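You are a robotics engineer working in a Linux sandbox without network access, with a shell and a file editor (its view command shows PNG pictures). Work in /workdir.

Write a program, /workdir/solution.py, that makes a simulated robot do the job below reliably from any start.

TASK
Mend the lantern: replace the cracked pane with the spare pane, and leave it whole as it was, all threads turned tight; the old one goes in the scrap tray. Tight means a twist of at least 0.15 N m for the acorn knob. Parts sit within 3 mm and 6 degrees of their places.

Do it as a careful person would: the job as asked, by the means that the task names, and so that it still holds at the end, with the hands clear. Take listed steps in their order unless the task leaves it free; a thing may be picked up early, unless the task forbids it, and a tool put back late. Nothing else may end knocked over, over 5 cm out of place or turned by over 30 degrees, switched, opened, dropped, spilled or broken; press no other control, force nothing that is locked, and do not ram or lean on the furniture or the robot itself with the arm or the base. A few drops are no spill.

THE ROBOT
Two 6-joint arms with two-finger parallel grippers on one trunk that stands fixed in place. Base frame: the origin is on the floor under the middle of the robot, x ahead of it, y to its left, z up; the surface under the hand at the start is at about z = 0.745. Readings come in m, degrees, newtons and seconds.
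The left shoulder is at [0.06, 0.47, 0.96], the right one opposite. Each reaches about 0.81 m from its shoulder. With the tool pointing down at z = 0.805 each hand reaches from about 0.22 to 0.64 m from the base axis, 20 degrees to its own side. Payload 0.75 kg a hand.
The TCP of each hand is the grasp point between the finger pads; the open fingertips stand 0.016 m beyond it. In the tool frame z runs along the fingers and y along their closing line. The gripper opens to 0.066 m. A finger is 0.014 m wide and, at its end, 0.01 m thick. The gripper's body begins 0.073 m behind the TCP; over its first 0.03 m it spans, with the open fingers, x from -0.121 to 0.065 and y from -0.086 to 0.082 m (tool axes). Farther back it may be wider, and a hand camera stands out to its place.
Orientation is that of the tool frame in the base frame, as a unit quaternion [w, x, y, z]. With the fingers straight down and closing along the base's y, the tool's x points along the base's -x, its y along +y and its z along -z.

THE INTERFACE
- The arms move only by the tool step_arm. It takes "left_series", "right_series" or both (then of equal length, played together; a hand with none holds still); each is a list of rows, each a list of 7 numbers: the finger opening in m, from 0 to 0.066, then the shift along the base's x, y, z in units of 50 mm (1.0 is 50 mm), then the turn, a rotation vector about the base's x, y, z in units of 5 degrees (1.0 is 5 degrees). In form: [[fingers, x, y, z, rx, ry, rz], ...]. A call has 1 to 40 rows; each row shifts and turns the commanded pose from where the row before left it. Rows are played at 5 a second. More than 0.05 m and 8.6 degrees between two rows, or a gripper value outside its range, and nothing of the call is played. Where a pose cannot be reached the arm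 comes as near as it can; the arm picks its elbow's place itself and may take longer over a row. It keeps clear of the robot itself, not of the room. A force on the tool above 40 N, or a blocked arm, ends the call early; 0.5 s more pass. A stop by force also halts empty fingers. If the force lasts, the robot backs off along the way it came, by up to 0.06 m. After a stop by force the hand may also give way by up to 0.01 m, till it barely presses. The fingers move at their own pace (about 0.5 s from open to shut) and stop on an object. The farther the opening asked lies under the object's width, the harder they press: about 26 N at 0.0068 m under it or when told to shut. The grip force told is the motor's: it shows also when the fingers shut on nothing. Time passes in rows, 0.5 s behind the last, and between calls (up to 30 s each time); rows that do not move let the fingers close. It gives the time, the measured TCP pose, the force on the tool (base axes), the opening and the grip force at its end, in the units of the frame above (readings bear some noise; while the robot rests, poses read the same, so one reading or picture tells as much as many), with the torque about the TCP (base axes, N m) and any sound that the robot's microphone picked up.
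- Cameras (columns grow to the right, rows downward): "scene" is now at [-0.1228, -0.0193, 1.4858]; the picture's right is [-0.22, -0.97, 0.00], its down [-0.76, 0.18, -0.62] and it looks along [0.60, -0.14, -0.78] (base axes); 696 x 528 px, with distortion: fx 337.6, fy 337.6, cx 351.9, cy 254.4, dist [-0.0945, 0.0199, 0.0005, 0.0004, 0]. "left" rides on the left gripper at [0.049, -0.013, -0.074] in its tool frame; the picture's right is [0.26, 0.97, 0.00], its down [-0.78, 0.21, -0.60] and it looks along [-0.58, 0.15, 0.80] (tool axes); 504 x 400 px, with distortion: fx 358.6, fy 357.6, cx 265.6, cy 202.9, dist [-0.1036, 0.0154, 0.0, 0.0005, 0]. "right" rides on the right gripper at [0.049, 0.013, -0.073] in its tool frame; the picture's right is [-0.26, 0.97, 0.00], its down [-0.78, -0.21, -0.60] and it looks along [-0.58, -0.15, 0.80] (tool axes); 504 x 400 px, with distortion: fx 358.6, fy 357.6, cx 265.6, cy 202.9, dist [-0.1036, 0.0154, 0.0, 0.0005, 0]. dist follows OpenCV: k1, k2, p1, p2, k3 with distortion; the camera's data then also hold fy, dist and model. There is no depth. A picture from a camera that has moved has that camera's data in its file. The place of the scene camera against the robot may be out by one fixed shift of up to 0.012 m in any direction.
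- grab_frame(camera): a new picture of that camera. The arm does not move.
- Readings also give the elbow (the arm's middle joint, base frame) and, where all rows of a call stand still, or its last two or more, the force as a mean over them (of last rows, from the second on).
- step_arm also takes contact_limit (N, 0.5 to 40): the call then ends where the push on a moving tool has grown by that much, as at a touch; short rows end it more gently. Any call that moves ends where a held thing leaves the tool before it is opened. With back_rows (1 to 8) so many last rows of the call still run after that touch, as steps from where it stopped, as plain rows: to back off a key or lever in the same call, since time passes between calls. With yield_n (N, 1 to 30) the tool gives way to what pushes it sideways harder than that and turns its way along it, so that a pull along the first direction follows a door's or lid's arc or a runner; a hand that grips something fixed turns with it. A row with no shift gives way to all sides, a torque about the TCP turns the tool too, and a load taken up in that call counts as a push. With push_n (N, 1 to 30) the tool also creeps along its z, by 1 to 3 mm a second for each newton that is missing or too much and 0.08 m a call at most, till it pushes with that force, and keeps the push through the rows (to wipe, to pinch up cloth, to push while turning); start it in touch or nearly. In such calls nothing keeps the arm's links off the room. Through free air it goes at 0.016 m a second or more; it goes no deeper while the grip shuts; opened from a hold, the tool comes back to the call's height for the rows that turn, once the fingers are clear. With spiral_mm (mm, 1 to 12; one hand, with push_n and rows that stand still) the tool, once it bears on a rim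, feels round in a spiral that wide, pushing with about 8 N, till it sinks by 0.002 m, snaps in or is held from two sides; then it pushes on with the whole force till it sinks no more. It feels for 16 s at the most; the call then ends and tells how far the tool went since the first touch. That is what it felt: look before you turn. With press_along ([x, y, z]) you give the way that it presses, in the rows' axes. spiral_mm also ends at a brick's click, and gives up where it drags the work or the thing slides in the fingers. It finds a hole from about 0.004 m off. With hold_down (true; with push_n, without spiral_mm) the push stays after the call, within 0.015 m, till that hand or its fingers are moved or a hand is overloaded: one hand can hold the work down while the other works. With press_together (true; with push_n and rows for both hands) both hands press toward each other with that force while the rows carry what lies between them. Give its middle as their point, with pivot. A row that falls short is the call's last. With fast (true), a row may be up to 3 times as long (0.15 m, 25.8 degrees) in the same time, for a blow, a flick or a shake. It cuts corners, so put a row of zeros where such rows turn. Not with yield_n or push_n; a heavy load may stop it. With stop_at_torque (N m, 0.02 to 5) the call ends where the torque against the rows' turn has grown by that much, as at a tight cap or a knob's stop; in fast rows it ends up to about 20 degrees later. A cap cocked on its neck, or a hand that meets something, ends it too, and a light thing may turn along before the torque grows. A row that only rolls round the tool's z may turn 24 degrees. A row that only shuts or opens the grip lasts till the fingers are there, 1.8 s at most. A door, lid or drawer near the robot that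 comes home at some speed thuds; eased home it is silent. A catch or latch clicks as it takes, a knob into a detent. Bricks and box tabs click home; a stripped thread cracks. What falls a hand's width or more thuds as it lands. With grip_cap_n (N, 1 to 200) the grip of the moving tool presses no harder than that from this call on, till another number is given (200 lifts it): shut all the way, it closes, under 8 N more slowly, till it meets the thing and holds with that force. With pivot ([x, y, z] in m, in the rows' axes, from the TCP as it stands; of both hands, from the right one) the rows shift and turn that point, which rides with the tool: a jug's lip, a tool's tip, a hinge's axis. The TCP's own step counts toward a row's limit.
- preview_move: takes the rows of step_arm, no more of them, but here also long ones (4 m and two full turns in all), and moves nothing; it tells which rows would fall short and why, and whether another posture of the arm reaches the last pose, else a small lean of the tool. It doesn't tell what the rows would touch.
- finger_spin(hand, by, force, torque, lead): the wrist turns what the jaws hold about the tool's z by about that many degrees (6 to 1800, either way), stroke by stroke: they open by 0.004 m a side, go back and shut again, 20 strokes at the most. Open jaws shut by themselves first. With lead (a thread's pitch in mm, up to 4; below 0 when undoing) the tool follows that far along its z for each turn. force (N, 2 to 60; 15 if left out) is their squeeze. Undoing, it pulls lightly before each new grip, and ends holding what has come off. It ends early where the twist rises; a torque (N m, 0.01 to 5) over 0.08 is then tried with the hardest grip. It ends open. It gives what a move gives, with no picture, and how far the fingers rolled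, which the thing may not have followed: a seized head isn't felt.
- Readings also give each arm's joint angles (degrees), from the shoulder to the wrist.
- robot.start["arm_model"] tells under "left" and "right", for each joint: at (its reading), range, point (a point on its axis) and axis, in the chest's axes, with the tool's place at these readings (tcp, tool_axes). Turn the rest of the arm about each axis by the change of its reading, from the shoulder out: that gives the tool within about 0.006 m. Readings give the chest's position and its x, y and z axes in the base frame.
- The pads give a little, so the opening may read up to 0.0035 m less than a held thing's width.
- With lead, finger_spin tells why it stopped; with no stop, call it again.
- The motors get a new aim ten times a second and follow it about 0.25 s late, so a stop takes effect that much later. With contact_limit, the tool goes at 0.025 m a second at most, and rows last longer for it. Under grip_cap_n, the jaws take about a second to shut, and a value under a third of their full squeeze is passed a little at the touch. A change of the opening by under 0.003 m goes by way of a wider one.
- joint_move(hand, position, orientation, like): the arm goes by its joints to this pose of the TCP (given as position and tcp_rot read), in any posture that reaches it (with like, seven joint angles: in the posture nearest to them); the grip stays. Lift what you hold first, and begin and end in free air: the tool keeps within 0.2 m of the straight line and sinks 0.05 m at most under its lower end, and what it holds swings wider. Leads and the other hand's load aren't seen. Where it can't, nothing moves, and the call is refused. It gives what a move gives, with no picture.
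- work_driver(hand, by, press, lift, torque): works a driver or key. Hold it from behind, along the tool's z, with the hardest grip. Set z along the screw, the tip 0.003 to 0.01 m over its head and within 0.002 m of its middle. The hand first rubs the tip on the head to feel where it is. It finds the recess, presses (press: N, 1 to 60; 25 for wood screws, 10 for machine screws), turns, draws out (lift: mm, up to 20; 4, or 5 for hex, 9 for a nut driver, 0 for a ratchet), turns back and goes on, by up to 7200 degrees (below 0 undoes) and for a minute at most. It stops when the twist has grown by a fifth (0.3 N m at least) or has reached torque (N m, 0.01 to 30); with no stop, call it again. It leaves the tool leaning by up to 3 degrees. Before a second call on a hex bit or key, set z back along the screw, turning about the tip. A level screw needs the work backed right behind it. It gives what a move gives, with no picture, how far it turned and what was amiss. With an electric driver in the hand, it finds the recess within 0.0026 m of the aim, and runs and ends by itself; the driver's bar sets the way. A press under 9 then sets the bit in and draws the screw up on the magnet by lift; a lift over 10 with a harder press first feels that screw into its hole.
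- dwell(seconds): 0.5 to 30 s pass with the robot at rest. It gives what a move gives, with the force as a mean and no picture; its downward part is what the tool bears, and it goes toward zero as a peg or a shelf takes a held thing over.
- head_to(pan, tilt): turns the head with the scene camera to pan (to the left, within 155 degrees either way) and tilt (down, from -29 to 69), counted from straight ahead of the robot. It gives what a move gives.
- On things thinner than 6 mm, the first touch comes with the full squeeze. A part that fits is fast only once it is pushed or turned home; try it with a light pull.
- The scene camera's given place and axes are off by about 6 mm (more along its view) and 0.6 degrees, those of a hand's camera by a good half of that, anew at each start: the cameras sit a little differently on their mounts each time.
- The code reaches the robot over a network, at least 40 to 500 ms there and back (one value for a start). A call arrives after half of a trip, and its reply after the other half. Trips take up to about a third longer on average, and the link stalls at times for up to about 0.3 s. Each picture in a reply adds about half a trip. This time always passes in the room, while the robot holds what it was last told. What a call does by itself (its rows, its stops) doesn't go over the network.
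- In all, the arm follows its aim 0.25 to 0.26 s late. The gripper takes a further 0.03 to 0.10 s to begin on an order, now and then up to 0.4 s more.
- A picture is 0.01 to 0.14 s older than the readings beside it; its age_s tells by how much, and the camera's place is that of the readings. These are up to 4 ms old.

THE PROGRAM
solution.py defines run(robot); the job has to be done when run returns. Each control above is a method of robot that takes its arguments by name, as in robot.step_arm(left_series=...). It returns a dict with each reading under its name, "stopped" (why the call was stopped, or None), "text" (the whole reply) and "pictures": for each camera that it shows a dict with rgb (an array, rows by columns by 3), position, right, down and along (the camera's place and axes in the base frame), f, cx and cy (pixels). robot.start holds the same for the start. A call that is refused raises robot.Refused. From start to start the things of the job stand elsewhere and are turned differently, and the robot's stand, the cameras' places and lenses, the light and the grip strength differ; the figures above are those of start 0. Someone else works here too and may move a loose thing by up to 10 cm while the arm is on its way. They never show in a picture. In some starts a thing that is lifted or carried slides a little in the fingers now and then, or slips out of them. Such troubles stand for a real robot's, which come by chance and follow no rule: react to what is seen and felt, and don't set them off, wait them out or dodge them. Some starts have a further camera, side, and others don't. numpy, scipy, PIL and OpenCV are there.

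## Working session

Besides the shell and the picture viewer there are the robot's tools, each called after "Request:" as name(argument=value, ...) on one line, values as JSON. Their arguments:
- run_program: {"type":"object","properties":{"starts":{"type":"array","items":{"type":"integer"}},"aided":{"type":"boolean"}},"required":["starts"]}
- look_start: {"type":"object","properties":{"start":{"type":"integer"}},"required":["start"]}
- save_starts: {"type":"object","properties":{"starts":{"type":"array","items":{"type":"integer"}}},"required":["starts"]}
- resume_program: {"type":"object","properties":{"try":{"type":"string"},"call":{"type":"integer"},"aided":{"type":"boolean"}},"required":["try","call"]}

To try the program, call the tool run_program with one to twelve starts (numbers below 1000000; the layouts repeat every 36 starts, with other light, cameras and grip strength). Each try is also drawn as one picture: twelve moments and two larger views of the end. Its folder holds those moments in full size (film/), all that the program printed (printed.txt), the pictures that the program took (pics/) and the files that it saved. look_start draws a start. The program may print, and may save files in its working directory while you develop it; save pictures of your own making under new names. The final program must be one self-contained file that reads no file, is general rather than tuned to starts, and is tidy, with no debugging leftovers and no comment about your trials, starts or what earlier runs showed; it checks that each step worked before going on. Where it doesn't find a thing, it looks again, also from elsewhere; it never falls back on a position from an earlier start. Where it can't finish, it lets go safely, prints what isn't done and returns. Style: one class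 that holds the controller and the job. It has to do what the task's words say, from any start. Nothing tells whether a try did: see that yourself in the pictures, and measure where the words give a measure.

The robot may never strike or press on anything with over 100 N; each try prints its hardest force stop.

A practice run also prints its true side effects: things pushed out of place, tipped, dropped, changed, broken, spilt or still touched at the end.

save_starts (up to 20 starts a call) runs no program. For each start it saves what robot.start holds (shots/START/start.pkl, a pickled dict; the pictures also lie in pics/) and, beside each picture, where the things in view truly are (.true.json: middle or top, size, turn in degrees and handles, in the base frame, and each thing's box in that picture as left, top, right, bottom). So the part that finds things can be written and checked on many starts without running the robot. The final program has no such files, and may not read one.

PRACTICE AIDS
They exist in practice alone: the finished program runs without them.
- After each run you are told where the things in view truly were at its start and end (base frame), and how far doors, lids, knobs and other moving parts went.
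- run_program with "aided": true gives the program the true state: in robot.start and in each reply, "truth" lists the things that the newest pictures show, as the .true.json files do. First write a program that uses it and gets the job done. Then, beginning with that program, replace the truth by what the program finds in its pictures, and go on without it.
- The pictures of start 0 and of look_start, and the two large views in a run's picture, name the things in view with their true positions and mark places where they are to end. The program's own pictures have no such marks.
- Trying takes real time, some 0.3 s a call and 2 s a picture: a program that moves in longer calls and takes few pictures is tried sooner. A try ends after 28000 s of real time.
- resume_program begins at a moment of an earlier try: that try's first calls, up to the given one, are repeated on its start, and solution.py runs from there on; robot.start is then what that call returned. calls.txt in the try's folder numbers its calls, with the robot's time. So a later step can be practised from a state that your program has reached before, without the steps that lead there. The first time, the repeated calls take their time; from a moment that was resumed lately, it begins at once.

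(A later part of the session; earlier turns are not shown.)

```bash
cd /workdir; sed -n 421,740p dev/cls.py
```

```text
            for distance, swing, lean in viewpoints:
                view = self.look_at(hand, apply(self.lantern, ROOF_MIDDLE), distance, swing, lean)
                roof = self.spot_roof(view)
                if roof is not None:
                    self.sightings.append((view, inv(view.pose) @ roof, len(self.placings) - 1))
                    self.lantern = upright(roof, ROOF_MIDDLE)
            self.park(hand)
        hands = [view.hand for view, _, _ in self.sightings[earlier:]]
        if min(map(hands.count, HANDS)) < len(viewpoints) - 2 or self.calibrate()[earlier:].max() > 8:
            del self.sightings[earlier:], self.placings[-1]
            self.calibrate()
            raise Setback("the views of the lantern do not agree")
        self.lantern = self.placings[-1]

    def survey_board(self):
        """Finds the tray and the spare pane, and maps the free part of the board."""
        for hand, y in (("left", 0.18), ("right", -0.16)):
            self.board_views += [self.look_at(hand, (x, y, BOARD_Z), 0.45, swing) for x, swing in ((0.42, 30 * np.sign(y)), (0.47, 0))]
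            self.park(hand)
        for name, spot in (("tray", self.spot_tray), ("spare", self.spot_spare))[:1 + self.spare_racked]:
            found = spot(self.board_views[-1])
            found = self.find(spot, HANDS[::-1]) if found is None else found
            if found is not None:
                setattr(self, name, found)
            elif getattr(self, name) is None:
                raise Setback(f"the {name} was not found")
        views = [view for view, _, _ in self.sightings] + self.board_views
        for view in views:
            view.pose = self.where(view.hand, view.q) @ self.arms[view.hand].mount
        self.cells, self.room, self.beyond = map_board(views, self.lantern, self.tray)

    # The whole lantern

    def survey(self):
        for hand in HANDS:
            self.sync(hand)
            self.park(hand)
        self.find_lantern()
        self.study_lantern([(0.3, 0, 15), (0.24, 40, 10), (0.22, 0, 0), (0.24, -40, 10), (0.2, 0, 35), (0.17, 0, 15)])
        self.survey_board()

    def work_place(self):
        """A free place and a heading at which both hands can work on the lantern."""
        left, right = self.reach("left", self.cells) - 0.545, self.reach("right", self.cells) - 0.635
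        strain = np.maximum(left, right).clip(-0.015) + 10 * (left - 0.012).clip(0) + 10 * (right - 0.065).clip(0)
        squeeze = self.cells[:, 1, 3] + 0.21 - self.cells[self.room > 0.01, 1, 3].max()
        distance = apart(self.cells, self.lantern)
        cost = strain + 2 * (0.085 - self.room).clip(0) + 5 * (0.075 - self.room).clip(0) + 2 * squeeze.clip(0) + 0.05 * distance
        askew = wrap(self.facing("right", self.lantern[:3, 3]) + 3 - heading(self.lantern[:, 0]))
        if cost[distance.argmin()] < cost.min() + 0.025 and abs(askew) < 10:
            return self.lantern
        place = self.cells[cost.argmin()]
        return place @ turn(z=self.facing("right", place[:3, 3]) + 3)

    def approach_roof(self, hand, roof, hold, height=1.8):
        """Brings the open hand to its hold on the roof or the knob, following the roof if it has moved."""
        self.travel(hand, shift(z=0.05) @ roof @ hold, opening=0.05)
        for _ in range(4):
            seen = self.see_roof(hand, roof)
            moved, roof = apart(seen @ shift(*ROOF_MIDDLE), roof), level(seen, ROOF_MIDDLE)
            if moved > 0.02:
                break
            if moved < 0.006:
                self.settle(hand, shift(z=0.025) @ roof @ hold, 2, 4, 2, tries=3)
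                seen = level(self.see_roof(hand, roof), ROOF_MIDDLE)
                if apart(seen, roof) > 0.006:
                    break
                self.settle(hand, seen @ hold, 0.9, height, 1, tries=8)
                return seen
            self.move(hand, shift(z=0.05) @ roof @ hold)
        raise Setback("the roof has moved")

    def stand_lantern(self, hand, seen):
        """Stands the held lantern upright where its foot is seen, and lets go."""
        self.lantern = upright(seen, (0, 0, 0))
        self.settle(hand, shift(z=-0.001) @ self.lantern @ inv(seen) @ self.where(hand), 2, 2, 1.5, tries=4)
        self.release(hand)

    def carry_lantern(self, place):
        """Moves the lantern by its knob, so low that the board can share its weight."""
        if apart(self.lantern, place) < 0.01 and abs(wrap(heading(place[:, 0]) - heading(self.lantern[:, 0]))) < 5:
            return
        waist, lift = (0, 0, KNOB_SEAT + KNOB_WAIST), shift(z=0.012)

        def awkwardness(choice):
            hand, hold = choice
            tools = [lift @ T @ hold for T in (self.lantern, place)]
            swing = max(abs(wrap(heading(T[:, 0]) - self.facing(hand, T[:3, 3]))) for T in tools)
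            return tilt(hold @ turn(x=180)) + 0.05 * swing + 2000 * max(*(self.stretch(hand, T) - 0.58 for T in tools), 0) + 3 * (hand == "right")

        hand, hold = min(((hand, tool_pose(waist, azimuth, lean)) for hand in HANDS for azimuth in range(0, 360, 10) for lean in range(0, 36, 5)), key=awkwardness)
        arm = self.arms[hand]
        self.take(hand, "lantern", self.approach_roof(hand, self.lantern, hold, 2.5))
        self.home = self.lantern if self.home is None else self.home
        self.settle(hand, lift @ self.lantern @ arm.hold, 3.5, 4, 1.6, tries=2)
        halfway = nudge(self.lantern, gap(place, self.lantern) / 2)
        halfway[:3, 3] = self.cells[(self.room.clip(0, 0.075) - 0.3 * apart(self.cells, halfway)).argmax(), :3, 3]
        self.move(hand, lift @ halfway @ arm.hold, lift @ place @ arm.hold, speed=0.012, spin=4)
        self.stand_lantern(hand, self.see_roof(hand, self.carried(hand)))
        self.back_off(hand)
        seen = self.see_roof(hand, self.lantern)
        self.lantern = upright(seen, ROOF_MIDDLE)
        self.park(hand)
        if tilt(seen) > 4 or apart(self.lantern, place) > 0.018:
            raise Setback("the lantern does not stand where it was to go")

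    def bring_lantern(self):
        self.carry_lantern(self.work_place())
        self.study_lantern([(0.24, 30, 10), (0.2, -20, 20), (0.17, 0, 15)])
        self.home = self.lantern if self.home is None else self.home

    def return_lantern(self):
        """Puts the lantern back where it stood, or as near to that as the tray allows."""
        near = np.arange(-0.1, 0.101, 0.005)
        places = grid(self.home[0, 3] + near, self.home[1, 3] + near, BOARD_Z, [heading(self.home[:, 0])])
        aside = np.linalg.norm((abs(apply(inv(self.tray), places[:, :3, 3])[:, :2]) - TRAY_HALF).clip(0), axis=1)
        self.carry_lantern(places[(apart(places, self.home) + 10 * (0.074 - aside).clip(0)).argmin()])

    # The knob

    def knob_pose(self, rise):
        """The left tool's pose on the lantern's axis, with the knob this far above its seat."""
        return tool_pose(apply(self.lantern, (0, 0, KNOB_SEAT + KNOB_WAIST + rise)), heading(self.where("left")[:, 0]))

    def follow_lantern(self):
        """Updates the lantern's place from the left hand's camera. Gives its height over the board and how far it has turned."""
        seen = self.see_roof("left", self.lantern)
        turned = abs(wrap(heading(seen[:, 0]) - heading(self.lantern[:, 0])))
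        self.lantern = upright(seen, (0, 0, KNOB_SEAT))
        return seen[2, 3] - BOARD_Z, turned

    def approach_knob(self):
        waist = apply(self.lantern, (0, 0, KNOB_SEAT + KNOB_WAIST))
        hold = inv(self.lantern) @ tool_pose(waist, self.facing("left", waist))
        self.lantern = upright(self.approach_roof("left", self.lantern, hold, 4), ROOF_MIDDLE)

    def regrip_knob(self, angle, rise, force=20):
        self.grip("left", 0.045)
        self.spin("left", angle)
        self.settle("left", self.knob_pose(rise), 1, 2.5, 1.2, tries=8)
        self.pinch("left", "knob", force)

    def stroke(self, angle, press, **options):
        """Turns the gripped knob, pressing down so that the lantern stays put. Tells whether the thread held against it."""
        self.bear("left", press)
        stopped = self.spin("left", angle, **options)
        if not stopped:
            self.drags.append(abs(self.arms["left"].twist))
            self.bear("left", 0)
        return self.follow_lantern()[1] > 12 or stopped

    def knob_holds(self):
        """A light pull on the gripped knob: tells whether the lantern comes with it."""
        grasp = self.where("left")
        self.settle("left", shift(z=0.011) @ grasp, 1.7, 3, 1.6, tries=6)
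        if self.follow_lantern()[0] < 0.003:
            return False
        self.settle("left", grasp, 1.7, 1.5, 1.6, tries=4)
        self.bear("left", 0)
        self.follow_lantern()
        return True

    def unscrew_knob(self):
        self.approach_knob()
        for press in (14, 20, 26):
            self.regrip_knob(-160, 0, 200)
            if not self.stroke(-120, press, speed=6):
                break
        for number in range(16):
            self.regrip_knob(-160, min(0.0009 * number, 0.006))
            self.stroke(160, 8)
            if number >= 6 and not self.knob_holds() and not self.knob_holds():
                self.take("left", "knob", self.where("left") @ inv(tool_pose((0, 0, KNOB_WAIST), 0)))
                self.back_off("left", 0.02)
                self.spin("left", 0)
                return
        raise Setback("the knob does not come off")

    def parking_spots(self):
        """Two free places for the knob and the roof, within the left hand's reach."""
        margin = np.minimum(0.55 - self.reach("left", self.cells), apart(self.cells, self.lantern) - 0.165)
        usable = np.nonzero((margin > min(-0.02, margin[self.room > 0.02].max() - 0.06)) & (self.room > 0.02))[0][::3]
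        cells, margin, room = self.cells[usable], margin[usable], self.room[usable]
        knob, roof = np.minimum(margin, room - 0.035), np.minimum(margin + 0.005, room - 0.055)
        if self.knob is not None:
            return self.knob, cells[np.minimum(roof, apart(cells, self.knob) - 0.115).argmax()]
        both = np.minimum(np.minimum.outer(knob, roof), apart(cells[:, None], cells) - 0.115)
        i, j = np.unravel_index((both + 0.1 * np.add.outer(knob, roof)).argmax(), both.shape)
        return cells[i], cells[j]

    def knob_grasp(self, knob):
        waist = apply(knob, (0, 0, KNOB_WAIST))
        return self.handiest("left", [tool_pose(waist, self.facing("left", waist) + swing) for swing in range(-135, 136, 15)])

    def see_knob(self):
        knob = self.spot_knob(self.look("left"))
        if knob is None:
            raise Setback("the knob is not where it was")
        return knob

    def remove_knob(self):
        if self.knob_on:
            self.unscrew_knob()
        if self.holds("left"):
            place = self.knob_grasp(self.parking_spots()[0]) @ inv(self.arms["left"].hold)
            self.travel("left", shift(z=0.025) @ place @ self.arms["left"].hold)
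            self.set_down("left", place)
            self.back_off("left", 0.04)
            self.knob = self.see_knob()

    def take_knob(self):
        hand, arm = "left", self.arms["left"]
        hold = inv(self.knob) @ self.knob_grasp(self.knob)
        self.travel(hand, shift(z=0.045) @ self.knob @ hold, opening=0.05)
        for rise in (0.025, 0.0):
            knob = self.see_knob()
            if apart(knob, self.knob) > 0.015:
                raise Setback("the knob has moved")
            self.knob = knob
            self.settle(hand, shift(z=rise) @ knob @ hold, 0.7 + 40 * rise, 1.5 + 60 * rise)
        self.take(hand, "knob", self.knob)
        x, _, z = inv(arm.hold)[:3, 3]
        arm.hold = inv(pose((x, 0, z), inv(arm.hold)[:3, :3]))
        self.knob = None
        self.back_off(hand, 0.03)

    def start_knob(self):
        """Sets the knob on the rod and turns it in till a light pull shows that the thread has taken."""
        hand, arm = "left", self.arms["left"]
        self.travel(hand, tool_pose(apply(self.lantern, (0, 0, KNOB_SEAT + KNOB_WAIST + 0.045)), self.facing(hand, self.lantern[:3, 3])))
        for aside in ((0, 0), (0, 0), (1.3, 0), (-1.3, 0), (0, 1.3), (0, -1.3), (2.6, 0), (-2.6, 0)):
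            self.settle(hand, self.knob_pose(0.024), 2, 3, 2, tries=3)
            self.spin(hand, 160)
            self.follow_lantern()
            seat = pose(apply(self.lantern, (0, 0, KNOB_SEAT))) @ turn(z=heading(self.carried(hand)[:, 0]))
            seat[:3, 3] += self.where(hand)[:3, :2] @ aside / 1000
            for rise, tries in ((0.016, 12), (0.012, 4), (0.009, 3)):
                self.align(hand, shift(z=rise) @ seat, arm.hold, [0.5, 0.5, 1.5, 1, 1, 3], tries)
            self.touch_down(hand, 4)
            self.stroke(-160, 6, speed=10)
            if self.knob_holds():
                arm.load, self.knob_on = None, True
                return
        raise Setback("the knob does not take its thread")

    def tighten_knob(self):
        """Winds the wrist up against the seated knob till the twist, less the friction, is well above tight."""
        hand, arm = "left", self.arms["left"]
        for press in (16, 22, 28):
            self.regrip_knob(0, 0, 200)
            self.bear(hand, press)
            twists = []
            for _ in range(30):
                self.spin(hand, np.degrees(arm.aim[5]) - 1.5)
                twists.append(-arm.twist - np.median(self.drags))
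                if len(twists) > 2 and np.mean(twists[-3:]) > 1.45 * TIGHT:
                    self.bear(hand, 0)
                    return
            self.bear(hand, 0)
            self.follow_lantern()
        raise Setback("the knob does not get tight")

    def fit_knob(self):
        if not self.knob_on and not self.holds("left"):
            self.take_knob()
        if self.knob_on:
            self.approach_knob()
        else:
            self.start_knob()
        for number in range(14):
            self.regrip_knob(160, max(0.005 - 0.0009 * number, 0))
            if self.stroke(-160, 12, stop_at_torque=0.2):
                break
        self.tighten_knob()
        self.release("left")
        self.back_off("left")
        self.park("left")
        rise = self.inspect()[1]
        if rise > 0.0025:
            self.unscrew_knob()
            raise Setback("the knob is fast before its seat")

    # The roof

    def roof_hold(self):
        """A hold on two flats of the roof's collar."""
        azimuth = self.facing("left", self.lantern[:3, 3]) - heading(self.lantern[:, 0])
        return tool_pose((0, 0, 0.153), 45 * (azimuth // 45 + 0.5), 12) @ shift(z=-0.0095)

    def watch_point(self, hand, point, swing, others):
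        """A view of the point from as near as the other hand, at any of its poses, allows."""
        for distance in np.arange(0.19, 0.45, 0.01):
            T = self.viewpoint(hand, point, distance, swing, 30, 0.9)
            if min(hand_gap(T, other) for other in others) > 0.03:
                break
        return T

    def lift_roof(self):
        """Draws the roof up off the rod, while the right hand's camera checks that the frame stays down."""
        hand, hold = "left", self.roof_hold()
        roof = self.approach_roof(hand, self.lantern, hold)
        self.lantern, grasp = upright(roof, ROOF_MIDDLE), roof @ hold
        self.travel("right", self.watch_point("right", apply(self.lantern, (0, 0, 0.1)), 0, [grasp, shift(z=0.075) @ grasp]))
        self.take(hand, "roof", roof)
        self.bear(hand, 0)
        for rise in (0.01, 0.035):
            self.settle(hand, shift(z=rise) @ grasp, 1.3, 3, 1.2, tries=4)
        if fit_solids([self.look("right")], FRAME, self.lantern, [3, 3, 1, 0.5, 0.5, 3], [(ROOF, self.carried(hand))])[1] < 0.4:
            self.set_down(hand, roof)
            raise Setback("the frame rises with the roof")
        self.settle(hand, shift(z=0.075) @ grasp, 1.7, 3, 1.2, tries=3)

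    def remove_roof(self):
        hand, arm = "left", self.arms["left"]
        if self.roof_on:
            self.lift_roof()
        if self.holds(hand):
            place = shift(z=-ROOF_RIM) @ pose(self.parking_spots()[1][:3, 3], self.lantern[:3, :3])
            self.travel(hand, shift(z=0.03) @ place @ arm.hold)
            arm.hold = inv(self.see_roof(hand, self.carried(hand))) @ self.where(hand)
```

```bash
cd /workdir; sed -n 741,1030p dev/cls.py; cat dev/hdr.py dev/proxy.py dev/sm
```

```text
            self.set_down(hand, place)
            self.back_off(hand)
            self.roof = self.see_roof(hand, place)
            self.park(hand)

    def take_roof(self):
        hand, hold = "left", self.roof_hold()
        self.lantern = self.see_frame([self.look_at(hand, apply(self.lantern, (0, 0, 0.1)), 0.2, 0, 12)], GLAZED_FRAME)
        views = []
        for rise in (0.09, 0.03):
            self.travel(hand, shift(z=rise) @ self.lantern @ hold, 0.93)
            views.append(self.look(hand))
        self.lantern = upright(self.see_frame(views, GLAZED_FRAME), (0, 0, KNOB_SEAT))
        self.take(hand, "roof", self.approach_roof(hand, level(self.roof, ROOF_MIDDLE), hold))
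        self.back_off(hand, 0.03)

    def lower_roof(self, rises):
        """Lowers the held roof along the rod, and lets go once it rests on the posts."""
        hand, arm = "left", self.arms["left"]
        for number, rise in enumerate(rises):
            if number < 2:
                arm.hold = inv(self.see_roof(hand, self.carried(hand))) @ self.where(hand)
            self.align(hand, self.lantern @ shift(z=0.14 + rise), shift(z=-0.14) @ arm.hold, [0.7, 0.7, 1.8, 0.9, 0.9, 1], 12 if number < 2 else 3)
            if self.carried(hand)[2, 3] > BOARD_Z + rise + 0.005:
                break
        self.touch_down(hand)
        if self.see_roof(hand, self.carried(hand))[2, 3] > BOARD_Z + 0.008:
            raise Setback("the roof does not slide down the rod")
        self.release(hand)
        self.roof_on = True
        self.back_off(hand)
        self.follow_lantern()
        self.park(hand)

    def inspect(self):
        """A look from the side. Gives the roof's error against the frame, and the knob's height over its seat."""
        view = self.look_at("right", apply(self.lantern, (0, 0, 0.12)), 0.22, 0, 35)
        self.park("right")
        roof = self.spot_roof(view)
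        if roof is None:
            raise Setback("the roof is not where it was")
        self.lantern = upright(roof, (0, 0, KNOB_SEAT))
        frame, quality = fit_solids([view], GLAZED_FRAME, self.lantern, [1.5, 1.5, 1.5, 0.5, 0.5, 6], [(ROOF, roof)])
        if quality < 0.45:
            raise Setback("the frame is not seen under the roof")
        knob, _ = fit_solids([view], KNOB, roof @ shift(z=KNOB_SEAT + 0.002), [0.5, 0.5, 4, 0.5, 0.5, 0.1])
        self.lantern = upright(frame, (0, 0, KNOB_SEAT))
        return gap(inv(frame) @ roof @ shift(*ROOF_MIDDLE), shift(*ROOF_MIDDLE)) / MM_DEG, apply(inv(roof), knob[:3, 3])[2] - KNOB_SEAT

    def fit_roof(self):
        hand = "left"
        if not self.roof_on:
            if not self.holds(hand):
                self.take_roof()
            self.travel(hand, shift(z=0.085) @ self.lantern @ self.arms[hand].hold)
            self.lower_roof((0.065, 0.045, 0.04, 0.035, 0.03, 0.025, 0.02, 0.012, 0.005))
        for _ in range(3):
            if (abs(self.inspect()[0]) < [6, 6, 2.6, 2, 2, 3.5]).all():
                return
            self.take(hand, "roof", self.approach_roof(hand, self.lantern, self.roof_hold()))
            self.lower_roof((0.007, 0.005))
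        raise Setback("the roof does not sit square on the frame")

    # The panes

    def see_slot(self):
        """Looks at the open frame with the right hand's camera. Gives the pose of the pane in its grooves, or None."""
        point, askew = apply(self.lantern, (0, 0, 0.09)), wrap(heading(self.lantern[:, 0]) - self.facing("right", self.lantern[:3, 3]))
        view = self.look_at("right", point, 0.22, askew - 33, 25)
        self.lantern = frame = self.see_frame([view])
        guess, _ = search_solids([view], PANE, np.array([frame @ SLOT @ shift(z=rise) for rise in np.arange(0, 0.09, 0.003)]))
        fits = [fit_solids([view], PANE, T, [0.3, 0.3, 3, 0.3, 1, 0.3], [(FRAME, frame)]) for T in (frame @ SLOT, guess)]
        pane, quality = max(fits, key=lambda fit: fit[1])
        self.lantern = self.see_frame([self.look_at("right", point, 0.17, askew, 20)])
        return self.lantern @ inv(frame) @ pane if quality > 0.45 else None

    def pane_hold(self):
        """A hold on a pane's top edge, leaning as far as the arm needs to draw the pane out of the frame."""
        holds = [tool_pose((0, 0, 0.042), 0, lean) for lean in range(30, 46, 3)]
        return next((hold for hold in holds if self.stretch("right", self.lantern @ SLOT @ shift(z=0.12) @ hold) < EASY_STRETCH), holds[-1])

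    def take_pane(self, pane, rises):
        """Grips a standing pane by its top edge and draws it straight up."""
        hand, grasp = "right", pane @ self.pane_hold()
        self.travel(hand, shift(z=0.03) @ grasp, 0.96, opening=0.018)
        self.settle(hand, shift(z=0.025) @ grasp, 1.7, 3)
        self.settle(hand, grasp)
        self.take(hand, "pane", pane)
        self.bear(hand, 0)
        for rise in rises:
            self.settle(hand, shift(z=rise) @ grasp, 1.3, 4, tries=3)

    def lay_pane(self, places):
        """Sets the held pane's lower edge down, leaning over one of the places, and lets it tip flat."""
        hand, hold = "right", self.arms["right"].hold
        for lean in (45, 36):
            leaning = [shift(0, 0.04 * side, 0.005) @ turn(x=lean * side) @ shift(z=0.046) for side in (-1, 1)]
            target = self.handiest(hand, [place @ T @ hold for place in places for T in leaning])
            if self.clearance(target) > 0.008:
                break
        self.travel(hand, shift(z=0.05) @ target)
        self.settle(hand, shift(z=0.002) @ target, 3, 2, 3, tries=4)
        self.release(hand)
        self.grip(hand, 0.03)
        self.move(hand, self.where(hand) @ shift(z=-0.04), speed=0.006)

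    def pane_in_tray(self):
        view = self.look_at("right", self.tray[:3, 3], 0.25)
        floor = grid(np.arange(-0.068, 0.069, 0.004), np.arange(-0.056, 0.057, 0.004), 0.006, [0])[:, :3, 3]
        return (sample(likeness(view.rgb, PURPLE), project(view, apply(inv(view.pose) @ self.tray, floor))[None]) > 0.2).mean() > 0.15

    def scrap_pane(self):
        if not self.holds("right"):
            pane = self.see_slot()
            if pane is None and self.pane_moved:
                self.undone += [] if self.pane_in_tray() else ["put the cracked pane in the scrap tray"]
                return
            if pane is None:
                raise Setback("the cracked pane is not seen in the frame")
            self.pane_moved = True
            self.take_pane(pane, (0.01, 0.025, 0.045, 0.07, 0.09, 0.11))
        tray = self.spot_tray(self.look_at("right", self.tray[:3, 3], 0.4))
        tray = self.find(self.spot_tray, HANDS[::-1]) if tray is None else tray
        if tray is None:
            raise Setback("the tray was not found")
        self.tray = tray
        self.lay_pane([tray @ turn(z=yaw) for yaw in (0, 180, 12, -12, 168, 192, 70, 90, 110, 250, 270, 290)])
        if not self.pane_in_tray():
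            raise Setback("the cracked pane is not seen in the tray")

    def take_spare(self):
        views = [self.look_at("right", self.spare[:3, 3], 0.22, swing, 20) for swing in (-40, 40, 0)]
        self.spare, quality = fit_solids(views, RACKED_PANE, self.spare, [4, 4, 2, 2, 1, 3])
        if quality < 0.55:
            raise Setback("the spare pane is not where it was")
        self.take_pane(self.spare, (0.01, 0.03))
        self.spare_racked = False

    def watch_pane(self, swing):
        mouth = self.lantern @ MOUTH
        return self.watch_point("left", apply(mouth, (0, 0, -0.013)), swing, [mouth @ shift(z=z) @ self.pane_hold() for z in (0.075, 0.05, 0, -0.048)])

    def see_pane(self, spread=(2, 2, 2, 2, 2, 1.5)):
        """Measures the held pane against the frame, in two views of the left hand's camera."""
        arm, views = self.arms["right"], []
        self.swings = self.swings[::-1]
        for swing in self.swings:
            self.move("left", self.watch_pane(swing))
            view, tool = self.look("left"), self.where("right")
            frame, quality = fit_solids([view], FRAME, self.lantern, [4, 4, 2, 1, 1, 2], [(PANE, self.carried("right"))])
            if quality < 0.45:
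                raise Setback("the frame is not where it was")
            view.pose = inv(tool) @ self.lantern @ inv(frame) @ view.pose
            views.append(view)
        pane, quality = fit_solids(views, PANE, inv(arm.hold), spread, [(FRAME, inv(tool) @ self.lantern)])
        if quality < 0.5:
            raise Setback("the pane is not seen in the hand")
        arm.hold = inv(pane)

    def pane_at(self):
        """The held pane's lower edge against the mouth of the grooves, in mm and degrees."""
        return gap(inv(self.lantern @ MOUTH) @ self.carried("right") @ shift(z=-0.046), np.eye(4)) / MM_DEG

    def aim_pane(self, along, across, height, tip, limits, tries=12, only_down=False):
        target = self.lantern @ MOUTH @ pose(np.array([along, across, height]) / 1000) @ turn(y=-tip)
        self.align("right", target, shift(z=0.046) @ self.arms["right"].hold, limits, tries, only_down)

    def enter_slot(self, across):
        """Tries to bring the pane into the grooves, one corner first. Tells whether both corners are in."""
        self.aim_pane(1.2, across, 8, 5, [1.2, 0.8, 2, 1, 1, 0.4])
        self.see_pane()
        self.aim_pane(1.2, across, 6, 5, [0.8, 0.35, 1.5, 1, 1.2, 0.3], 20)
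        for along, height, tip in ((1.2, 3, 5), (1, 0, 5), (-0.2, -1, 5), (0, -4, 5), (0, -7, 3)):
            self.aim_pane(along, across, height, tip, [0.8, 0.7, 1.2, 1.5, 1.5, 0.5], 4, only_down=True)
            if self.pane_at()[2] > height + 2.5:
                break
        self.bear("right", 0)
        self.see_pane()
        along, across, height, _, tip, _ = self.pane_at()
        if abs(across) < 2 and height + 0.61 * abs(tip) < -2:
            return True
        self.aim_pane(along, across, 10, -tip, [1.5, 1.5, 2, 2, 2, 1], 4)
        self.see_pane()
        return False

    def insert_pane(self):
        hand = "right"
        self.travel(hand, self.lantern @ MOUTH @ shift(z=0.076) @ self.arms[hand].hold)
        self.travel("left", self.watch_pane(self.swings[1]))
        self.see_pane((4, 2, 4, 2, 6, 1.5))
        self.aim_pane(1, 0, 14, 5, [2, 2, 2, 1, 1, 1])
        if not any(self.enter_slot(across) for across in (0.4, 0.4, 1.0, -0.2, 0.4)):
            raise Setback("the pane does not go into its grooves")
        for height in (-11, -20, -35, -55, -75, -90):
            self.aim_pane(0.2, 0.4, height, 0, [1.2, 1.2, 3.5, 1, 0.8, 0.8], 3, only_down=True)
        self.touch_down(hand)
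        self.release(hand)
        self.back_off(hand, 0.04)
        self.park("left")

    def fit_pane(self):
        hand = "right"
        if self.spare_racked:
            self.take_spare()
        if self.holds(hand):
            self.insert_pane()
        for _ in range(3):
            pane = self.see_slot()
            if pane is None:
                self.spare = self.find(self.spot_spare, HANDS[::-1])
                self.spare_racked = self.spare is not None
                raise Setback("the spare pane is not seen in the frame")
            if apply(inv(self.lantern @ SLOT), pane[:3, 3])[2] < 0.003:
                self.park(hand)
                return
            self.take_pane(pane, ())
            self.touch_down(hand, 8)
            self.release(hand)
            self.back_off(hand, 0.04)
        raise Setback("the spare pane does not go down to its seat")

    # The job

    def withdraw(self):
        """Parks both hands, the one farther from the lantern first. A loose part stays in its hand."""
        for hand, arm in self.arms.items():
            if arm.load == "lantern" and self.holds(hand):
                self.stand_lantern(hand, self.carried(hand))
            elif not self.holds(hand) and arm.opening < 0.01:
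                self.release(hand)
        for hand in sorted(HANDS, key=lambda hand: 0 if self.lantern is None else -apart(self.where(hand), self.lantern)):
            self.move(hand, self.route(hand, self.where(hand))[0], speed=0.015)
            self.park(hand)
            self.sync(hand)

    def take_stock(self):
        """Looks anew for everything that lies loose."""
        self.find_lantern()
        self.survey_board()
        if not self.knob_on and self.arms["left"].load != "knob":
            self.knob = self.find(self.spot_knob, HANDS)
            self.knob_on = self.knob is None

    def attempt(self, step, tries=4):
        for number in range(tries):
            try:
                if number:
                    self.withdraw()
                if number and step != self.survey:
                    self.take_stock()
                step()
                return True
            except (Setback, self.robot.Refused) as trouble:
                print(f"{step.__name__.replace('_', ' ')}: {trouble}")
        return False

    def let_go(self):
        """Puts down what the hands hold, on a free part of the board, and parks them."""
        self.withdraw()
        if self.arms["left"].load == "knob":
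            self.remove_knob()
        elif self.arms["left"].load == "roof":
            self.remove_roof()
        if self.holds("right"):
            free = np.minimum(self.room, apart(self.cells, self.lantern) - 0.08) - (self.reach("right", self.cells) - 0.5).clip(0)
            self.lay_pane([self.cells[free.argmax()] @ turn(z=yaw) for yaw in range(0, 360, 45)])
        self.withdraw()

    def mend(self):
        steps = [(self.survey, "find the lantern, the spare pane and the tray"),
                 (self.bring_lantern, "bring the lantern within reach of both hands"),
                 (self.remove_knob, "unscrew the knob"),
                 (self.remove_roof, "lift off the roof"),
                 (self.scrap_pane, "put the cracked pane in the scrap tray"),
                 (self.fit_pane, "slide the spare pane in"),
                 (self.fit_roof, "put the roof back on"),
                 (self.fit_knob, "screw the knob on tight"),
                 (self.return_lantern, "put the lantern back where it stood")]
        for number, (step, _) in enumerate(steps):
            if not self.attempt(step):
                self.undone += [words for _, words in steps[number:]]
                self.attempt(self.let_go, tries=2)
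                break
        print("Not done: " + "; ".join(self.undone) if self.undone else "The lantern is mended.")


def run(robot):
    LanternMender(robot).mend()
import sys,time,traceback; sys.path.insert(0,'/workdir/dev')
import sol
from sol import *
from proxy import *
def f2(x): return ' '.join(f'{v:.2f}' for v in x)
def resumed(robot,path):
    j=restore(LanternMender,robot,path); j.read(j.robot.dwell(seconds=0.5)); return j
def st(j,n): j.robot.tell('frame','knob','roof','cracked','spare','scrap'); save(j,n)
STEPS='survey bring_lantern remove_knob remove_roof scrap_pane fit_pane fit_roof fit_knob return_lantern take_stock let_go withdraw'.split()
def staged(n):
    f=getattr(LanternMender,n)
    def g(s):
        t=time.process_time(); n0=s.robot.n
        if n not in('withdraw','take_stock'): save(s,f'{n}_{n0}')
        try: f(s)
        except Exception as e:
            print(f'!! {n} #{s.robot.n} {e!r}'[:260],'@',' < '.join(x.name for x in traceback.extract_tb(e.__traceback__)[:0:-1])); s.robot.tell('frame','knob','roof','cracked','spare','scrap'); raise
        if n!='withdraw': print(f'== {n} #{n0}-{s.robot.n} cpu {time.process_time()-t:.0f}s L',brief(s.lantern)); s.robot.tell('frame','knob','roof','cracked','spare','scrap')
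    g.__name__=n; setattr(LanternMender,n,g)
for n in STEPS: staged(n)
watch(LanternMender,'pane_in_tray enter_slot inspect knob_holds see_slot stroke work_place parking_spots calibrate')
def full(robot):
    r=Proxy(robot); j=LanternMender(r); r.job=j; j.mend()
def go_on(robot,path,first):
    j=resumed(robot,path)
    for n in STEPS[STEPS.index(first):9]:
        if not j.attempt(getattr(j,n)): print('GAVE UP'); j.attempt(j.let_go,tries=2); break
    print(j.undone)
import pickle,sys,cv2,numpy as np,os
np.set_printoptions(precision=4,suppress=True,linewidth=200)
class Proxy:
    def __init__(s,robot,n=0):
        s.robot=robot; s.start=robot.start; s.Refused=robot.Refused; s.n=n; s.truth=robot.start.get('truth'); s.job=None
        s.f=open('trace.txt','w',buffering=1); s.calls=open('calls.pkl','wb')
        sys.stdout=s.f
    def __getattr__(s,name):
        def call(**k):
            r=getattr(s.robot,name)(**k); s.n+=1; s.t=r.get('t',0)
            if r.get('truth'): s.truth=r['truth']
            pickle.dump((s.n,name,k,{a:b for a,b in r.items() if a!='pictures'}),s.calls); s.calls.flush()
            if name=='grab_frame':
                c=k['camera'];P=dict(r['pictures'][c]);P['truth']=r.get('truth');P['cam']=c
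                if s.job is not None: P['arms']=pickle.loads(pickle.dumps(s.job.arms))
                pickle.dump(P,open(f'c{s.n:03d}_{c}.pkl','wb')); cv2.imwrite(f'c{s.n:03d}_{c}.png',np.ascontiguousarray(P['rgb'][...,::-1]))
                print(f'#{s.n} pic {c}')
            elif 'left_position' in r:
                hs=[h for h in('left','right') if h+'_series' in k or k.get('hand')==h] or ['left']
                ex=[l[:170] for l in r['text'].split('\n') if not l.startswith(('left_','right_','chest','t:','head','truth','stops so far')) and 'joints allow' not in l and l]
                opt=' '.join(str(len(b)) if a.endswith('series') else f'{a}={b}' for a,b in k.items() if a not in('position','orientation','like'))
                mm=lambda p:' '.join(f'{x*1e3:.1f}' for x in p)
                for h in hs:
                    print(f"#{s.n} {r['t']} {h[0].upper()} {name if name!='step_arm' else ''}{opt} p={mm(r[h+'_position'])} F={' '.join(f'{x:.0f}' for x in r[h+'_ft_force'])} Tz={r[h+'_ft_torque'][2]} w={r[h+'_grip_width']*1e3:.1f} gf={r[h+'_grip_force']:.0f} {' | '.join(ex)}")
            return r
        return call
    def tell(s,*names):
        print('   TRUE',' | '.join(f"{t['name']} {[round(c*1e3) for c in t['centre']]} y{t.get('yaw')} t{t.get('tilt')}" for t in s.truth or [] if 'centre' in t and any(n in t['name'] for n in names)))
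def save(job,name):
    d={k:v for k,v in job.__dict__.items() if k!='robot'}; pickle.dump((job.robot.n,d),open(f'state_{name}.pkl','wb')); print('STATE',name,job.robot.n)
def restore(cls,robot,path):
    n,d=pickle.load(open(path,'rb')); job=cls.__new__(cls); job.__dict__.update(d); job.robot=Proxy(robot,n); job.robot.job=job; return job
def brief(x):
    import sol
    if isinstance(x,np.ndarray) and x.shape==(4,4): return f"[{x[0,3]*1e3:.1f} {x[1,3]*1e3:.1f} {x[2,3]*1e3:.1f} y{sol.heading(x[:,0]):.1f} t{min(sol.tilt(x),180-sol.tilt(x)):.1f}]"
    if isinstance(x,np.ndarray): return str(x.round(1 if abs(x).max()>1 else 4)) if x.size<40 else f'arr{x.shape}'
    if isinstance(x,(tuple,list)): return '('+' '.join(brief(y) for y in x[:6])+')'
    if isinstance(x,(float,np.floating)): return f'{x:.4g}'
    if isinstance(x,(str,int,bool,type(None),np.bool_)): return str(x)
    return '.'
def watch(owner,names,after=None):
    for n in names.split():
        def wrap(f,n=n):
            def g(*a,**k):
                try: r=f(*a,**k)
                except Exception as e: print(f'  ! {n}: {e!r}'[:300]); raise
                print(f'  > {n} = {brief(r)}')
                if after: after(n,*a)
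                return r
            return g
        setattr(owner,n,wrap(getattr(owner,n)))
#!/bin/bash
# usage: sm RUNPREFIX... : setbacks and one line of step lengths
for p in "$@"; do for d in /workdir/runs/$p*/; do echo "--- $(basename $d) $(grep '^==' $d/trace.txt | awk '{printf "%s%s ", substr($2,1,1) substr($2,index($2,"_")+1,3), $3}')"; grep '^!!\|^Not done\|^The lantern\|enter_slot = F\|left the tool\|thud\|crack \|heard\|Traceback\|Error' $d/trace.txt | grep -v TRUE | cut -c1-200; done; done
```

Request:
run_program(starts=[7,66,12,13,14,15,16,17], aided=true)

```text
start 7: the program ran to its end; ended at 899 s after 596 calls; force stops 0; side effects: none; picture: runs/042_start7/film.png
truly, at the start (base frame, m): lantern frame middle [0.43, 0.029, 0.838], turned -56.0 degrees; spare pane middle [0.556, -0.107, 0.8], turned -86.0 degrees; yellow pane middle [0.452, -0.003, 0.814], turned 34.0 degrees; green pane middle [0.463, 0.051, 0.814], turned 124.0 degrees; blue pane middle [0.408, 0.061, 0.814], turned -146.0 degrees; toadstool roof middle [0.43, 0.029, 0.887], turned -56.0 degrees; acorn knob middle [0.43, 0.029, 0.928], turned -56.0 degrees; cracked pane middle [0.398, 0.007, 0.814], turned -56.0 degrees; scrap tray top [0.44, -0.181, 0.758], turned -86.0 degrees; scrap tray middle [0.44, -0.181, 0.763], turned -86.0 degrees; lantern project board middle [0.511, 0.004, 0.756], turned -86.0 degrees; purple t-shirt middle [0.531, -0.488, 0.783]; laundry tray middle [0.527, -0.48, 0.772], turned -90.0 degrees
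truly, at the end (base frame, m): lantern frame middle [0.429, 0.038, 0.838], turned -61.0 degrees; spare pane middle [0.395, 0.019, 0.814], turned -61.0 degrees; green pane middle [0.463, 0.057, 0.814], turned 119.0 degrees; blue pane middle [0.409, 0.072, 0.814], turned -150.0 degrees; toadstool roof middle [0.428, 0.038, 0.887], turned -57.0 degrees; acorn knob middle [0.429, 0.038, 0.928], turned 65.0 degrees; cracked pane middle [0.428, -0.177, 0.759], turned -87.0 degrees; scrap tray top [0.438, -0.181, 0.758], turned -86.0 degrees; scrap tray middle [0.438, -0.181, 0.763], turned -86.0 degrees; folded green t-shirt middle [0.507, 0.455, 0.776], turned -89.0 degrees; folded green t-shirt middle [0.517, 0.459, 0.755], turned -91.0 degrees; purple t-shirt middle [0.531, -0.488, 0.783]; laundry tray middle [0.527, -0.48, 0.772], turned -90.0 degrees; sign letter a middle [0.387, 0.647, 0.751], turned -70.0 degrees

start 66: the program ran to its end; ended at 1044 s after 609 calls; force stops 3, the hardest at 42 N; side effects: none; picture: runs/042_start66/film.png
truly, at the start (base frame, m): lantern frame middle [0.526, 0.151, 0.838], turned -56.0 degrees; spare pane middle [0.554, -0.105, 0.8], turned -90.0 degrees; blue pane middle [0.504, 0.183, 0.814], turned -146.0 degrees; toadstool roof middle [0.526, 0.151, 0.887], turned -56.0 degrees; acorn knob middle [0.526, 0.151, 0.928], turned -56.0 degrees; cracked pane middle [0.493, 0.129, 0.814], turned -56.0 degrees; scrap tray top [0.436, -0.075, 0.758], turned -55.0 degrees; scrap tray middle [0.436, -0.075, 0.763], turned -55.0 degrees; lantern project board middle [0.517, 0.01, 0.756], turned -90.0 degrees; folded green t-shirt middle [0.507, 0.455, 0.776], turned -89.0 degrees; folded green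 t-shirt middle [0.517, 0.459, 0.755], turned -91.0 degrees
truly, at the end (base frame, m): lantern frame middle [0.427, 0.089, 0.838], turned -121.0 degrees; spare pane middle [0.393, 0.109, 0.814], turned -121.0 degrees; yellow pane middle [0.407, 0.057, 0.814], turned -31.0 degrees; blue pane middle [0.447, 0.123, 0.814], turned 149.0 degrees; toadstool roof middle [0.428, 0.089, 0.887], turned -123.0 degrees; acorn knob middle [0.394, 0.264, 0.77], turned 126.0 degrees; cracked pane middle [0.425, -0.063, 0.759], turned -131.0 degrees; scrap tray top [0.435, -0.077, 0.758], turned -55.0 degrees; folded green t-shirt middle [0.507, 0.455, 0.776], turned -89.0 degrees; folded green t-shirt middle [0.517, 0.459, 0.755], turned -91.0 degrees; purple t-shirt middle [0.531, -0.488, 0.783]; laundry tray middle [0.527, -0.48, 0.772], turned -90.0 degrees; scrap tray middle [0.435, -0.077, 0.763], turned -55.0 degrees; sign letter a middle [0.387, 0.647, 0.751], turned -70.0 degrees

start 12: the program ran to its end; ended at 809 s after 493 calls; force stops 0; side effects: none; picture: runs/042_start12/film.png
truly, at the start (base frame, m): lantern frame middle [0.347, 0.011, 0.838], turned -97.0 degrees; spare pane middle [0.446, -0.101, 0.8], turned -93.0 degrees; blue pane middle [0.352, 0.049, 0.814], turned 173.0 degrees; toadstool roof middle [0.347, 0.011, 0.887], turned -97.0 degrees; acorn knob middle [0.347, 0.011, 0.928], turned -97.0 degrees; cracked pane middle [0.308, 0.016, 0.814], turned -97.0 degrees; scrap tray top [0.321, -0.159, 0.758], turned -93.0 degrees; scrap tray middle [0.321, -0.159, 0.763], turned -93.0 degrees; lantern project board middle [0.416, 0.015, 0.756], turned -93.0 degrees; folded green t-shirt middle [0.407, 0.455,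 0.776], turned -89.0 degrees; folded green t-shirt middle [0.417, 0.459, 0.755], turned -91.0 degrees; purple t-shirt middle [0.431, -0.488, 0.783]; lantern leaflet middle [0.709, -0.26, 0.878], turned -90.0 degrees; laundry tray middle [0.427, -0.48, 0.772], turned -90.0 degrees
truly, at the end (base frame, m): lantern frame middle [0.341, 0.025, 0.838], turned -115.0 degrees; spare pane middle [0.447, -0.101, 0.8], turned -93.0 degrees; yellow pane middle [0.324, -0.01, 0.814], turned -25.0 degrees; blue pane middle [0.357, 0.06, 0.814], turned 155.0 degrees; toadstool roof middle [0.34, 0.026, 0.887], turned -116.0 degrees; acorn knob middle [0.337, 0.24, 0.77], turned 162.0 degrees; cracked pane middle [0.305, 0.041, 0.814], turned -115.0 degrees; scrap tray top [0.32, -0.159, 0.758], turned -93.0 degrees; folded green t-shirt middle [0.407, 0.455, 0.776], turned -89.0 degrees; purple t-shirt middle [0.431, -0.488, 0.783]; scrap tray middle [0.32, -0.159, 0.763], turned -93.0 degrees; folded green t-shirt middle [0.417, 0.459, 0.755], turned -91.0 degrees; laundry tray middle [0.427, -0.48, 0.772], turned -90.0 degrees; sign letter a middle [0.287, 0.647, 0.751], turned -70.0 degrees; half moon middle [0.372, 0.653, 0.751], turned -65.0 degrees

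start 13: the program ran to its end; ended at 739 s after 414 calls; force stops 0; side effects: none; picture: runs/042_start13/film.png
truly, at the start (base frame, m): lantern frame middle [0.431, 0.054, 0.838], turned -84.0 degrees; spare pane middle [0.501, -0.158, 0.8], turned -92.0 degrees; yellow pane middle [0.435, 0.015, 0.814], turned 6.0 degrees; green pane middle [0.469, 0.058, 0.814], turned 96.0 degrees; blue pane middle [0.427, 0.093, 0.814], turned -174.0 degrees; toadstool roof middle [0.431, 0.054, 0.887], turned -84.0 degrees; acorn knob middle [0.431, 0.054, 0.928], turned -84.0 degrees; cracked pane middle [0.392, 0.05, 0.814], turned -84.0 degrees; scrap tray top [0.378, -0.219, 0.758], turned -92.0 degrees; folded green t-shirt middle [0.457, 0.405, 0.776], turned -89.0 degrees; folded green t-shirt middle [0.467, 0.409, 0.755], turned -91.0 degrees; scrap tray middle [0.378, -0.219, 0.763], turned -92.0 degrees; lantern project board middle [0.469, -0.042, 0.756], turned -92.0 degrees
truly, at the end (base frame, m): lantern frame middle [0.387, 0.028, 0.838], turned -123.0 degrees; spare pane middle [0.502, -0.159, 0.8], turned -92.0 degrees; yellow pane middle [0.366, -0.004, 0.814], turned -33.0 degrees; green pane middle [0.42, 0.008, 0.814], turned 57.0 degrees; blue pane middle [0.409, 0.061, 0.814], turned 147.0 degrees; candle sleeve middle [0.387, 0.028, 0.798], turned -123.0 degrees; toadstool roof middle [0.506, 0.169, 0.779], turned -121.0 degrees; acorn knob middle [0.377, 0.209, 0.77], turned 119.0 degrees; cracked pane middle [0.365, -0.219, 0.759], turned -91.0 degrees; scrap tray top [0.378, -0.219, 0.758], turned -92.0 degrees; scrap tray middle [0.378, -0.219, 0.763], turned -92.0 degrees; folded green t-shirt middle [0.457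, 0.405, 0.776], turned -89.0 degrees; folded green t-shirt middle [0.467, 0.409, 0.755], turned -91.0 degrees; purple t-shirt middle [0.481, -0.538, 0.783]; laundry tray middle [0.477, -0.53, 0.772], turned -90.0 degrees; lantern project board middle [0.469, -0.042, 0.756], turned -92.0 degrees

start 14: the program ran to its end; ended at 680 s after 407 calls; force stops 0; side effects: none; picture: runs/042_start14/film.png
truly, at the start (base frame, m): lantern frame middle [0.419, 0.078, 0.838], turned -61.0 degrees; spare pane middle [0.492, -0.172, 0.8], turned -90.0 degrees; green pane middle [0.453, 0.097, 0.814], turned 119.0 degrees; blue pane middle [0.4, 0.112, 0.814], turned -151.0 degrees; toadstool roof middle [0.419, 0.078, 0.887], turned -61.0 degrees; acorn knob middle [0.419, 0.078, 0.928], turned -61.0 degrees; cracked pane middle [0.385, 0.059, 0.814], turned -61.0 degrees; scrap tray top [0.374, -0.128, 0.758], turned -170.0 degrees; scrap tray middle [0.374, -0.128, 0.763], turned -170.0 degrees; lantern project board middle [0.456, -0.057, 0.756], turned -90.0 degrees; folded green t-shirt middle [0.457, 0.405, 0.776], turned -89.0 degrees; folded green t-shirt middle [0.467, 0.409, 0.755], turned -91.0 degrees
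truly, at the end (base frame, m): lantern frame middle [0.377, 0.037, 0.838], turned -109.0 degrees; spare pane middle [0.493, -0.172, 0.8], turned -90.0 degrees; green pane middle [0.414, 0.025, 0.814], turned 71.0 degrees; blue pane middle [0.39, 0.074, 0.814], turned 161.0 degrees; toadstool roof middle [0.378, 0.036, 0.887], turned -96.0 degrees; acorn knob middle [0.316, 0.301, 0.757], turned -160.0 degrees; scrap tray top [0.373, -0.128, 0.758], turned -170.0 degrees; folded green t-shirt middle [0.457, 0.405, 0.776], turned -89.0 degrees; scrap tray middle [0.373, -0.128, 0.763], turned -170.0 degrees; purple t-shirt middle [0.481, -0.538, 0.783]; laundry tray middle [0.477, -0.53, 0.772], turned -90.0 degrees; lantern project board middle [0.455, -0.057, 0.756], turned -90.0 degrees

start 15: the program ran to its end; ended at 828 s after 537 calls; force stops 3, the hardest at 48 N; side effects: none; picture: runs/042_start15/film.png
truly, at the start (base frame, m): lantern frame middle [0.434, 0.069, 0.838], turned -115.0 degrees; spare pane middle [0.444, -0.12, 0.8], turned -91.0 degrees; yellow pane middle [0.418, 0.034, 0.814], turned -25.0 degrees; blue pane middle [0.45, 0.105, 0.814], turned 155.0 degrees; toadstool roof middle [0.434, 0.069, 0.887], turned -115.0 degrees; acorn knob middle [0.434, 0.069, 0.928], turned -115.0 degrees; cracked pane middle [0.398, 0.085, 0.814], turned -115.0 degrees; scrap tray top [0.321, -0.183, 0.758], turned -91.0 degrees; scrap tray middle [0.321, -0.183, 0.763], turned -91.0 degrees; lantern project board middle [0.409, -0.005, 0.756], turned -91.0 degrees; folded green t-shirt middle [0.407, 0.455, 0.776], turned -89.0 degrees; folded green t-shirt middle [0.417, 0.459, 0.755], turned -91.0 degrees
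truly, at the end (base frame, m): lantern frame middle [0.386, 0.051, 0.838], turned -119.0 degrees; spare pane middle [0.352, 0.07, 0.814], turned -119.0 degrees; blue pane middle [0.405, 0.084, 0.814], turned 151.0 degrees; toadstool roof middle [0.386, 0.05, 0.887], turned -117.0 degrees; acorn knob middle [0.298, 0.224, 0.77], turned -174.0 degrees; cracked pane middle [0.315, -0.199, 0.759], turned 163.0 degrees; scrap tray top [0.321, -0.183, 0.758], turned -91.0 degrees; folded green t-shirt middle [0.407, 0.455, 0.776], turned -89.0 degrees; scrap tray middle [0.321, -0.183, 0.763], turned -91.0 degrees; purple t-shirt middle [0.431, -0.488, 0.783]; folded green t-shirt middle [0.417, 0.459, 0.755], turned -91.0 degrees; laundry tray middle [0.427, -0.48, 0.772], turned -90.0 degrees; sign letter a middle [0.287, 0.647, 0.751], turned -70.0 degrees; half moon middle [0.372, 0.653, 0.751], turned -65.0 degrees

start 16: the program ran to its end; ended at 861 s after 545 calls; force stops 0; side effects: none; picture: runs/042_start16/film.png
truly, at the start (base frame, m): lantern frame middle [0.484, 0.137, 0.838], turned -71.0 degrees; spare pane middle [0.504, -0.105, 0.8], turned -90.0 degrees; blue pane middle [0.471, 0.174, 0.814], turned -161.0 degrees; toadstool roof middle [0.484, 0.137, 0.887], turned -71.0 degrees; acorn knob middle [0.484, 0.137, 0.928], turned -71.0 degrees; cracked pane middle [0.447, 0.124, 0.814], turned -71.0 degrees; scrap tray top [0.382, -0.17, 0.758], turned -90.0 degrees; scrap tray middle [0.382, -0.17, 0.763], turned -90.0 degrees; lantern project board middle [0.467, 0.01, 0.756], turned -90.0 degrees; folded green t-shirt middle [0.457, 0.455, 0.776], turned -89.0 degrees; folded green t-shirt middle [0.467,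 0.46, 0.755], turned -91.0 degrees
truly, at the end (base frame, m): lantern frame middle [0.485, 0.14, 0.838], turned -71.0 degrees; spare pane middle [0.449, 0.127, 0.814], turned -71.0 degrees; blue pane middle [0.473, 0.177, 0.814], turned -161.0 degrees; toadstool roof middle [0.485, 0.14, 0.887], turned -70.0 degrees; acorn knob middle [0.485, 0.14, 0.928], turned 138.0 degrees; cracked pane middle [0.371, -0.168, 0.759], turned -91.0 degrees; scrap tray top [0.382, -0.169, 0.758], turned -90.0 degrees; folded green t-shirt middle [0.457, 0.455, 0.776], turned -89.0 degrees; scrap tray middle [0.382, -0.169, 0.763], turned -90.0 degrees; purple t-shirt middle [0.481, -0.488, 0.783]; folded green t-shirt middle [0.467, 0.46, 0.755], turned -91.0 degrees; laundry tray middle [0.477, -0.48, 0.772], turned -90.0 degrees; sign letter a middle [0.337, 0.647, 0.751], turned -70.0 degrees

start 17: the program ran to its end; ended at 939 s after 623 calls; force stops 0; side effects: none; picture: runs/042_start17/film.png
truly, at the start (base frame, m): lantern frame middle [0.527, 0.117, 0.838], turned -61.0 degrees; spare pane middle [0.506, -0.162, 0.8], turned -86.0 degrees; green pane middle [0.561, 0.136, 0.814], turned 119.0 degrees; blue pane middle [0.508, 0.151, 0.814], turned -151.0 degrees; toadstool roof middle [0.527, 0.117, 0.887], turned -61.0 degrees; acorn knob middle [0.527, 0.117, 0.928], turned -61.0 degrees; scrap tray top [0.389, -0.235, 0.758], turned -86.0 degrees; lantern project board middle [0.462, -0.05, 0.756], turned -86.0 degrees; sign letter a middle [0.337, 0.597, 0.751], turned -70.0 degrees; scrap tray middle [0.389, -0.235, 0.763], turned -86.0 degrees; half moon middle [0.422, 0.603, 0.751], turned -65.0 degrees; sign letter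 i middle [0.512, 0.63, 0.751], turned -55.0 degrees; folded green t-shirt middle [0.457, 0.405, 0.776], turned -89.0 degrees; folded green t-shirt middle [0.467, 0.409, 0.755], turned -91.0 degrees
truly, at the end (base frame, m): lantern frame middle [0.535, 0.12, 0.838], turned -63.0 degrees; spare pane middle [0.499, 0.102, 0.814], turned -63.0 degrees; green pane middle [0.569, 0.137, 0.814], turned 117.0 degrees; blue pane middle [0.517, 0.154, 0.814], turned -153.0 degrees; toadstool roof middle [0.535, 0.119, 0.887], turned -64.0 degrees; acorn knob middle [0.535, 0.12, 0.928], turned -31.0 degrees; cracked pane middle [0.381, -0.244, 0.759], turned -81.0 degrees; scrap tray top [0.388, -0.234, 0.758], turned -86.0 degrees; scrap tray middle [0.388, -0.234, 0.763], turned -86.0 degrees; folded green t-shirt middle [0.457, 0.405, 0.776], turned -89.0 degrees; folded green t-shirt middle [0.467, 0.409, 0.755], turned -91.0 degrees; purple t-shirt middle [0.481, -0.538, 0.783]; laundry tray middle [0.477, -0.53, 0.772], turned -90.0 degrees; sign letter a middle [0.337, 0.597, 0.751], turned -70.0 degrees; half moon middle [0.422, 0.603, 0.751], turned -65.0 degrees; lantern project board middle [0.46, -0.048, 0.756], turned -86.0 degrees
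```

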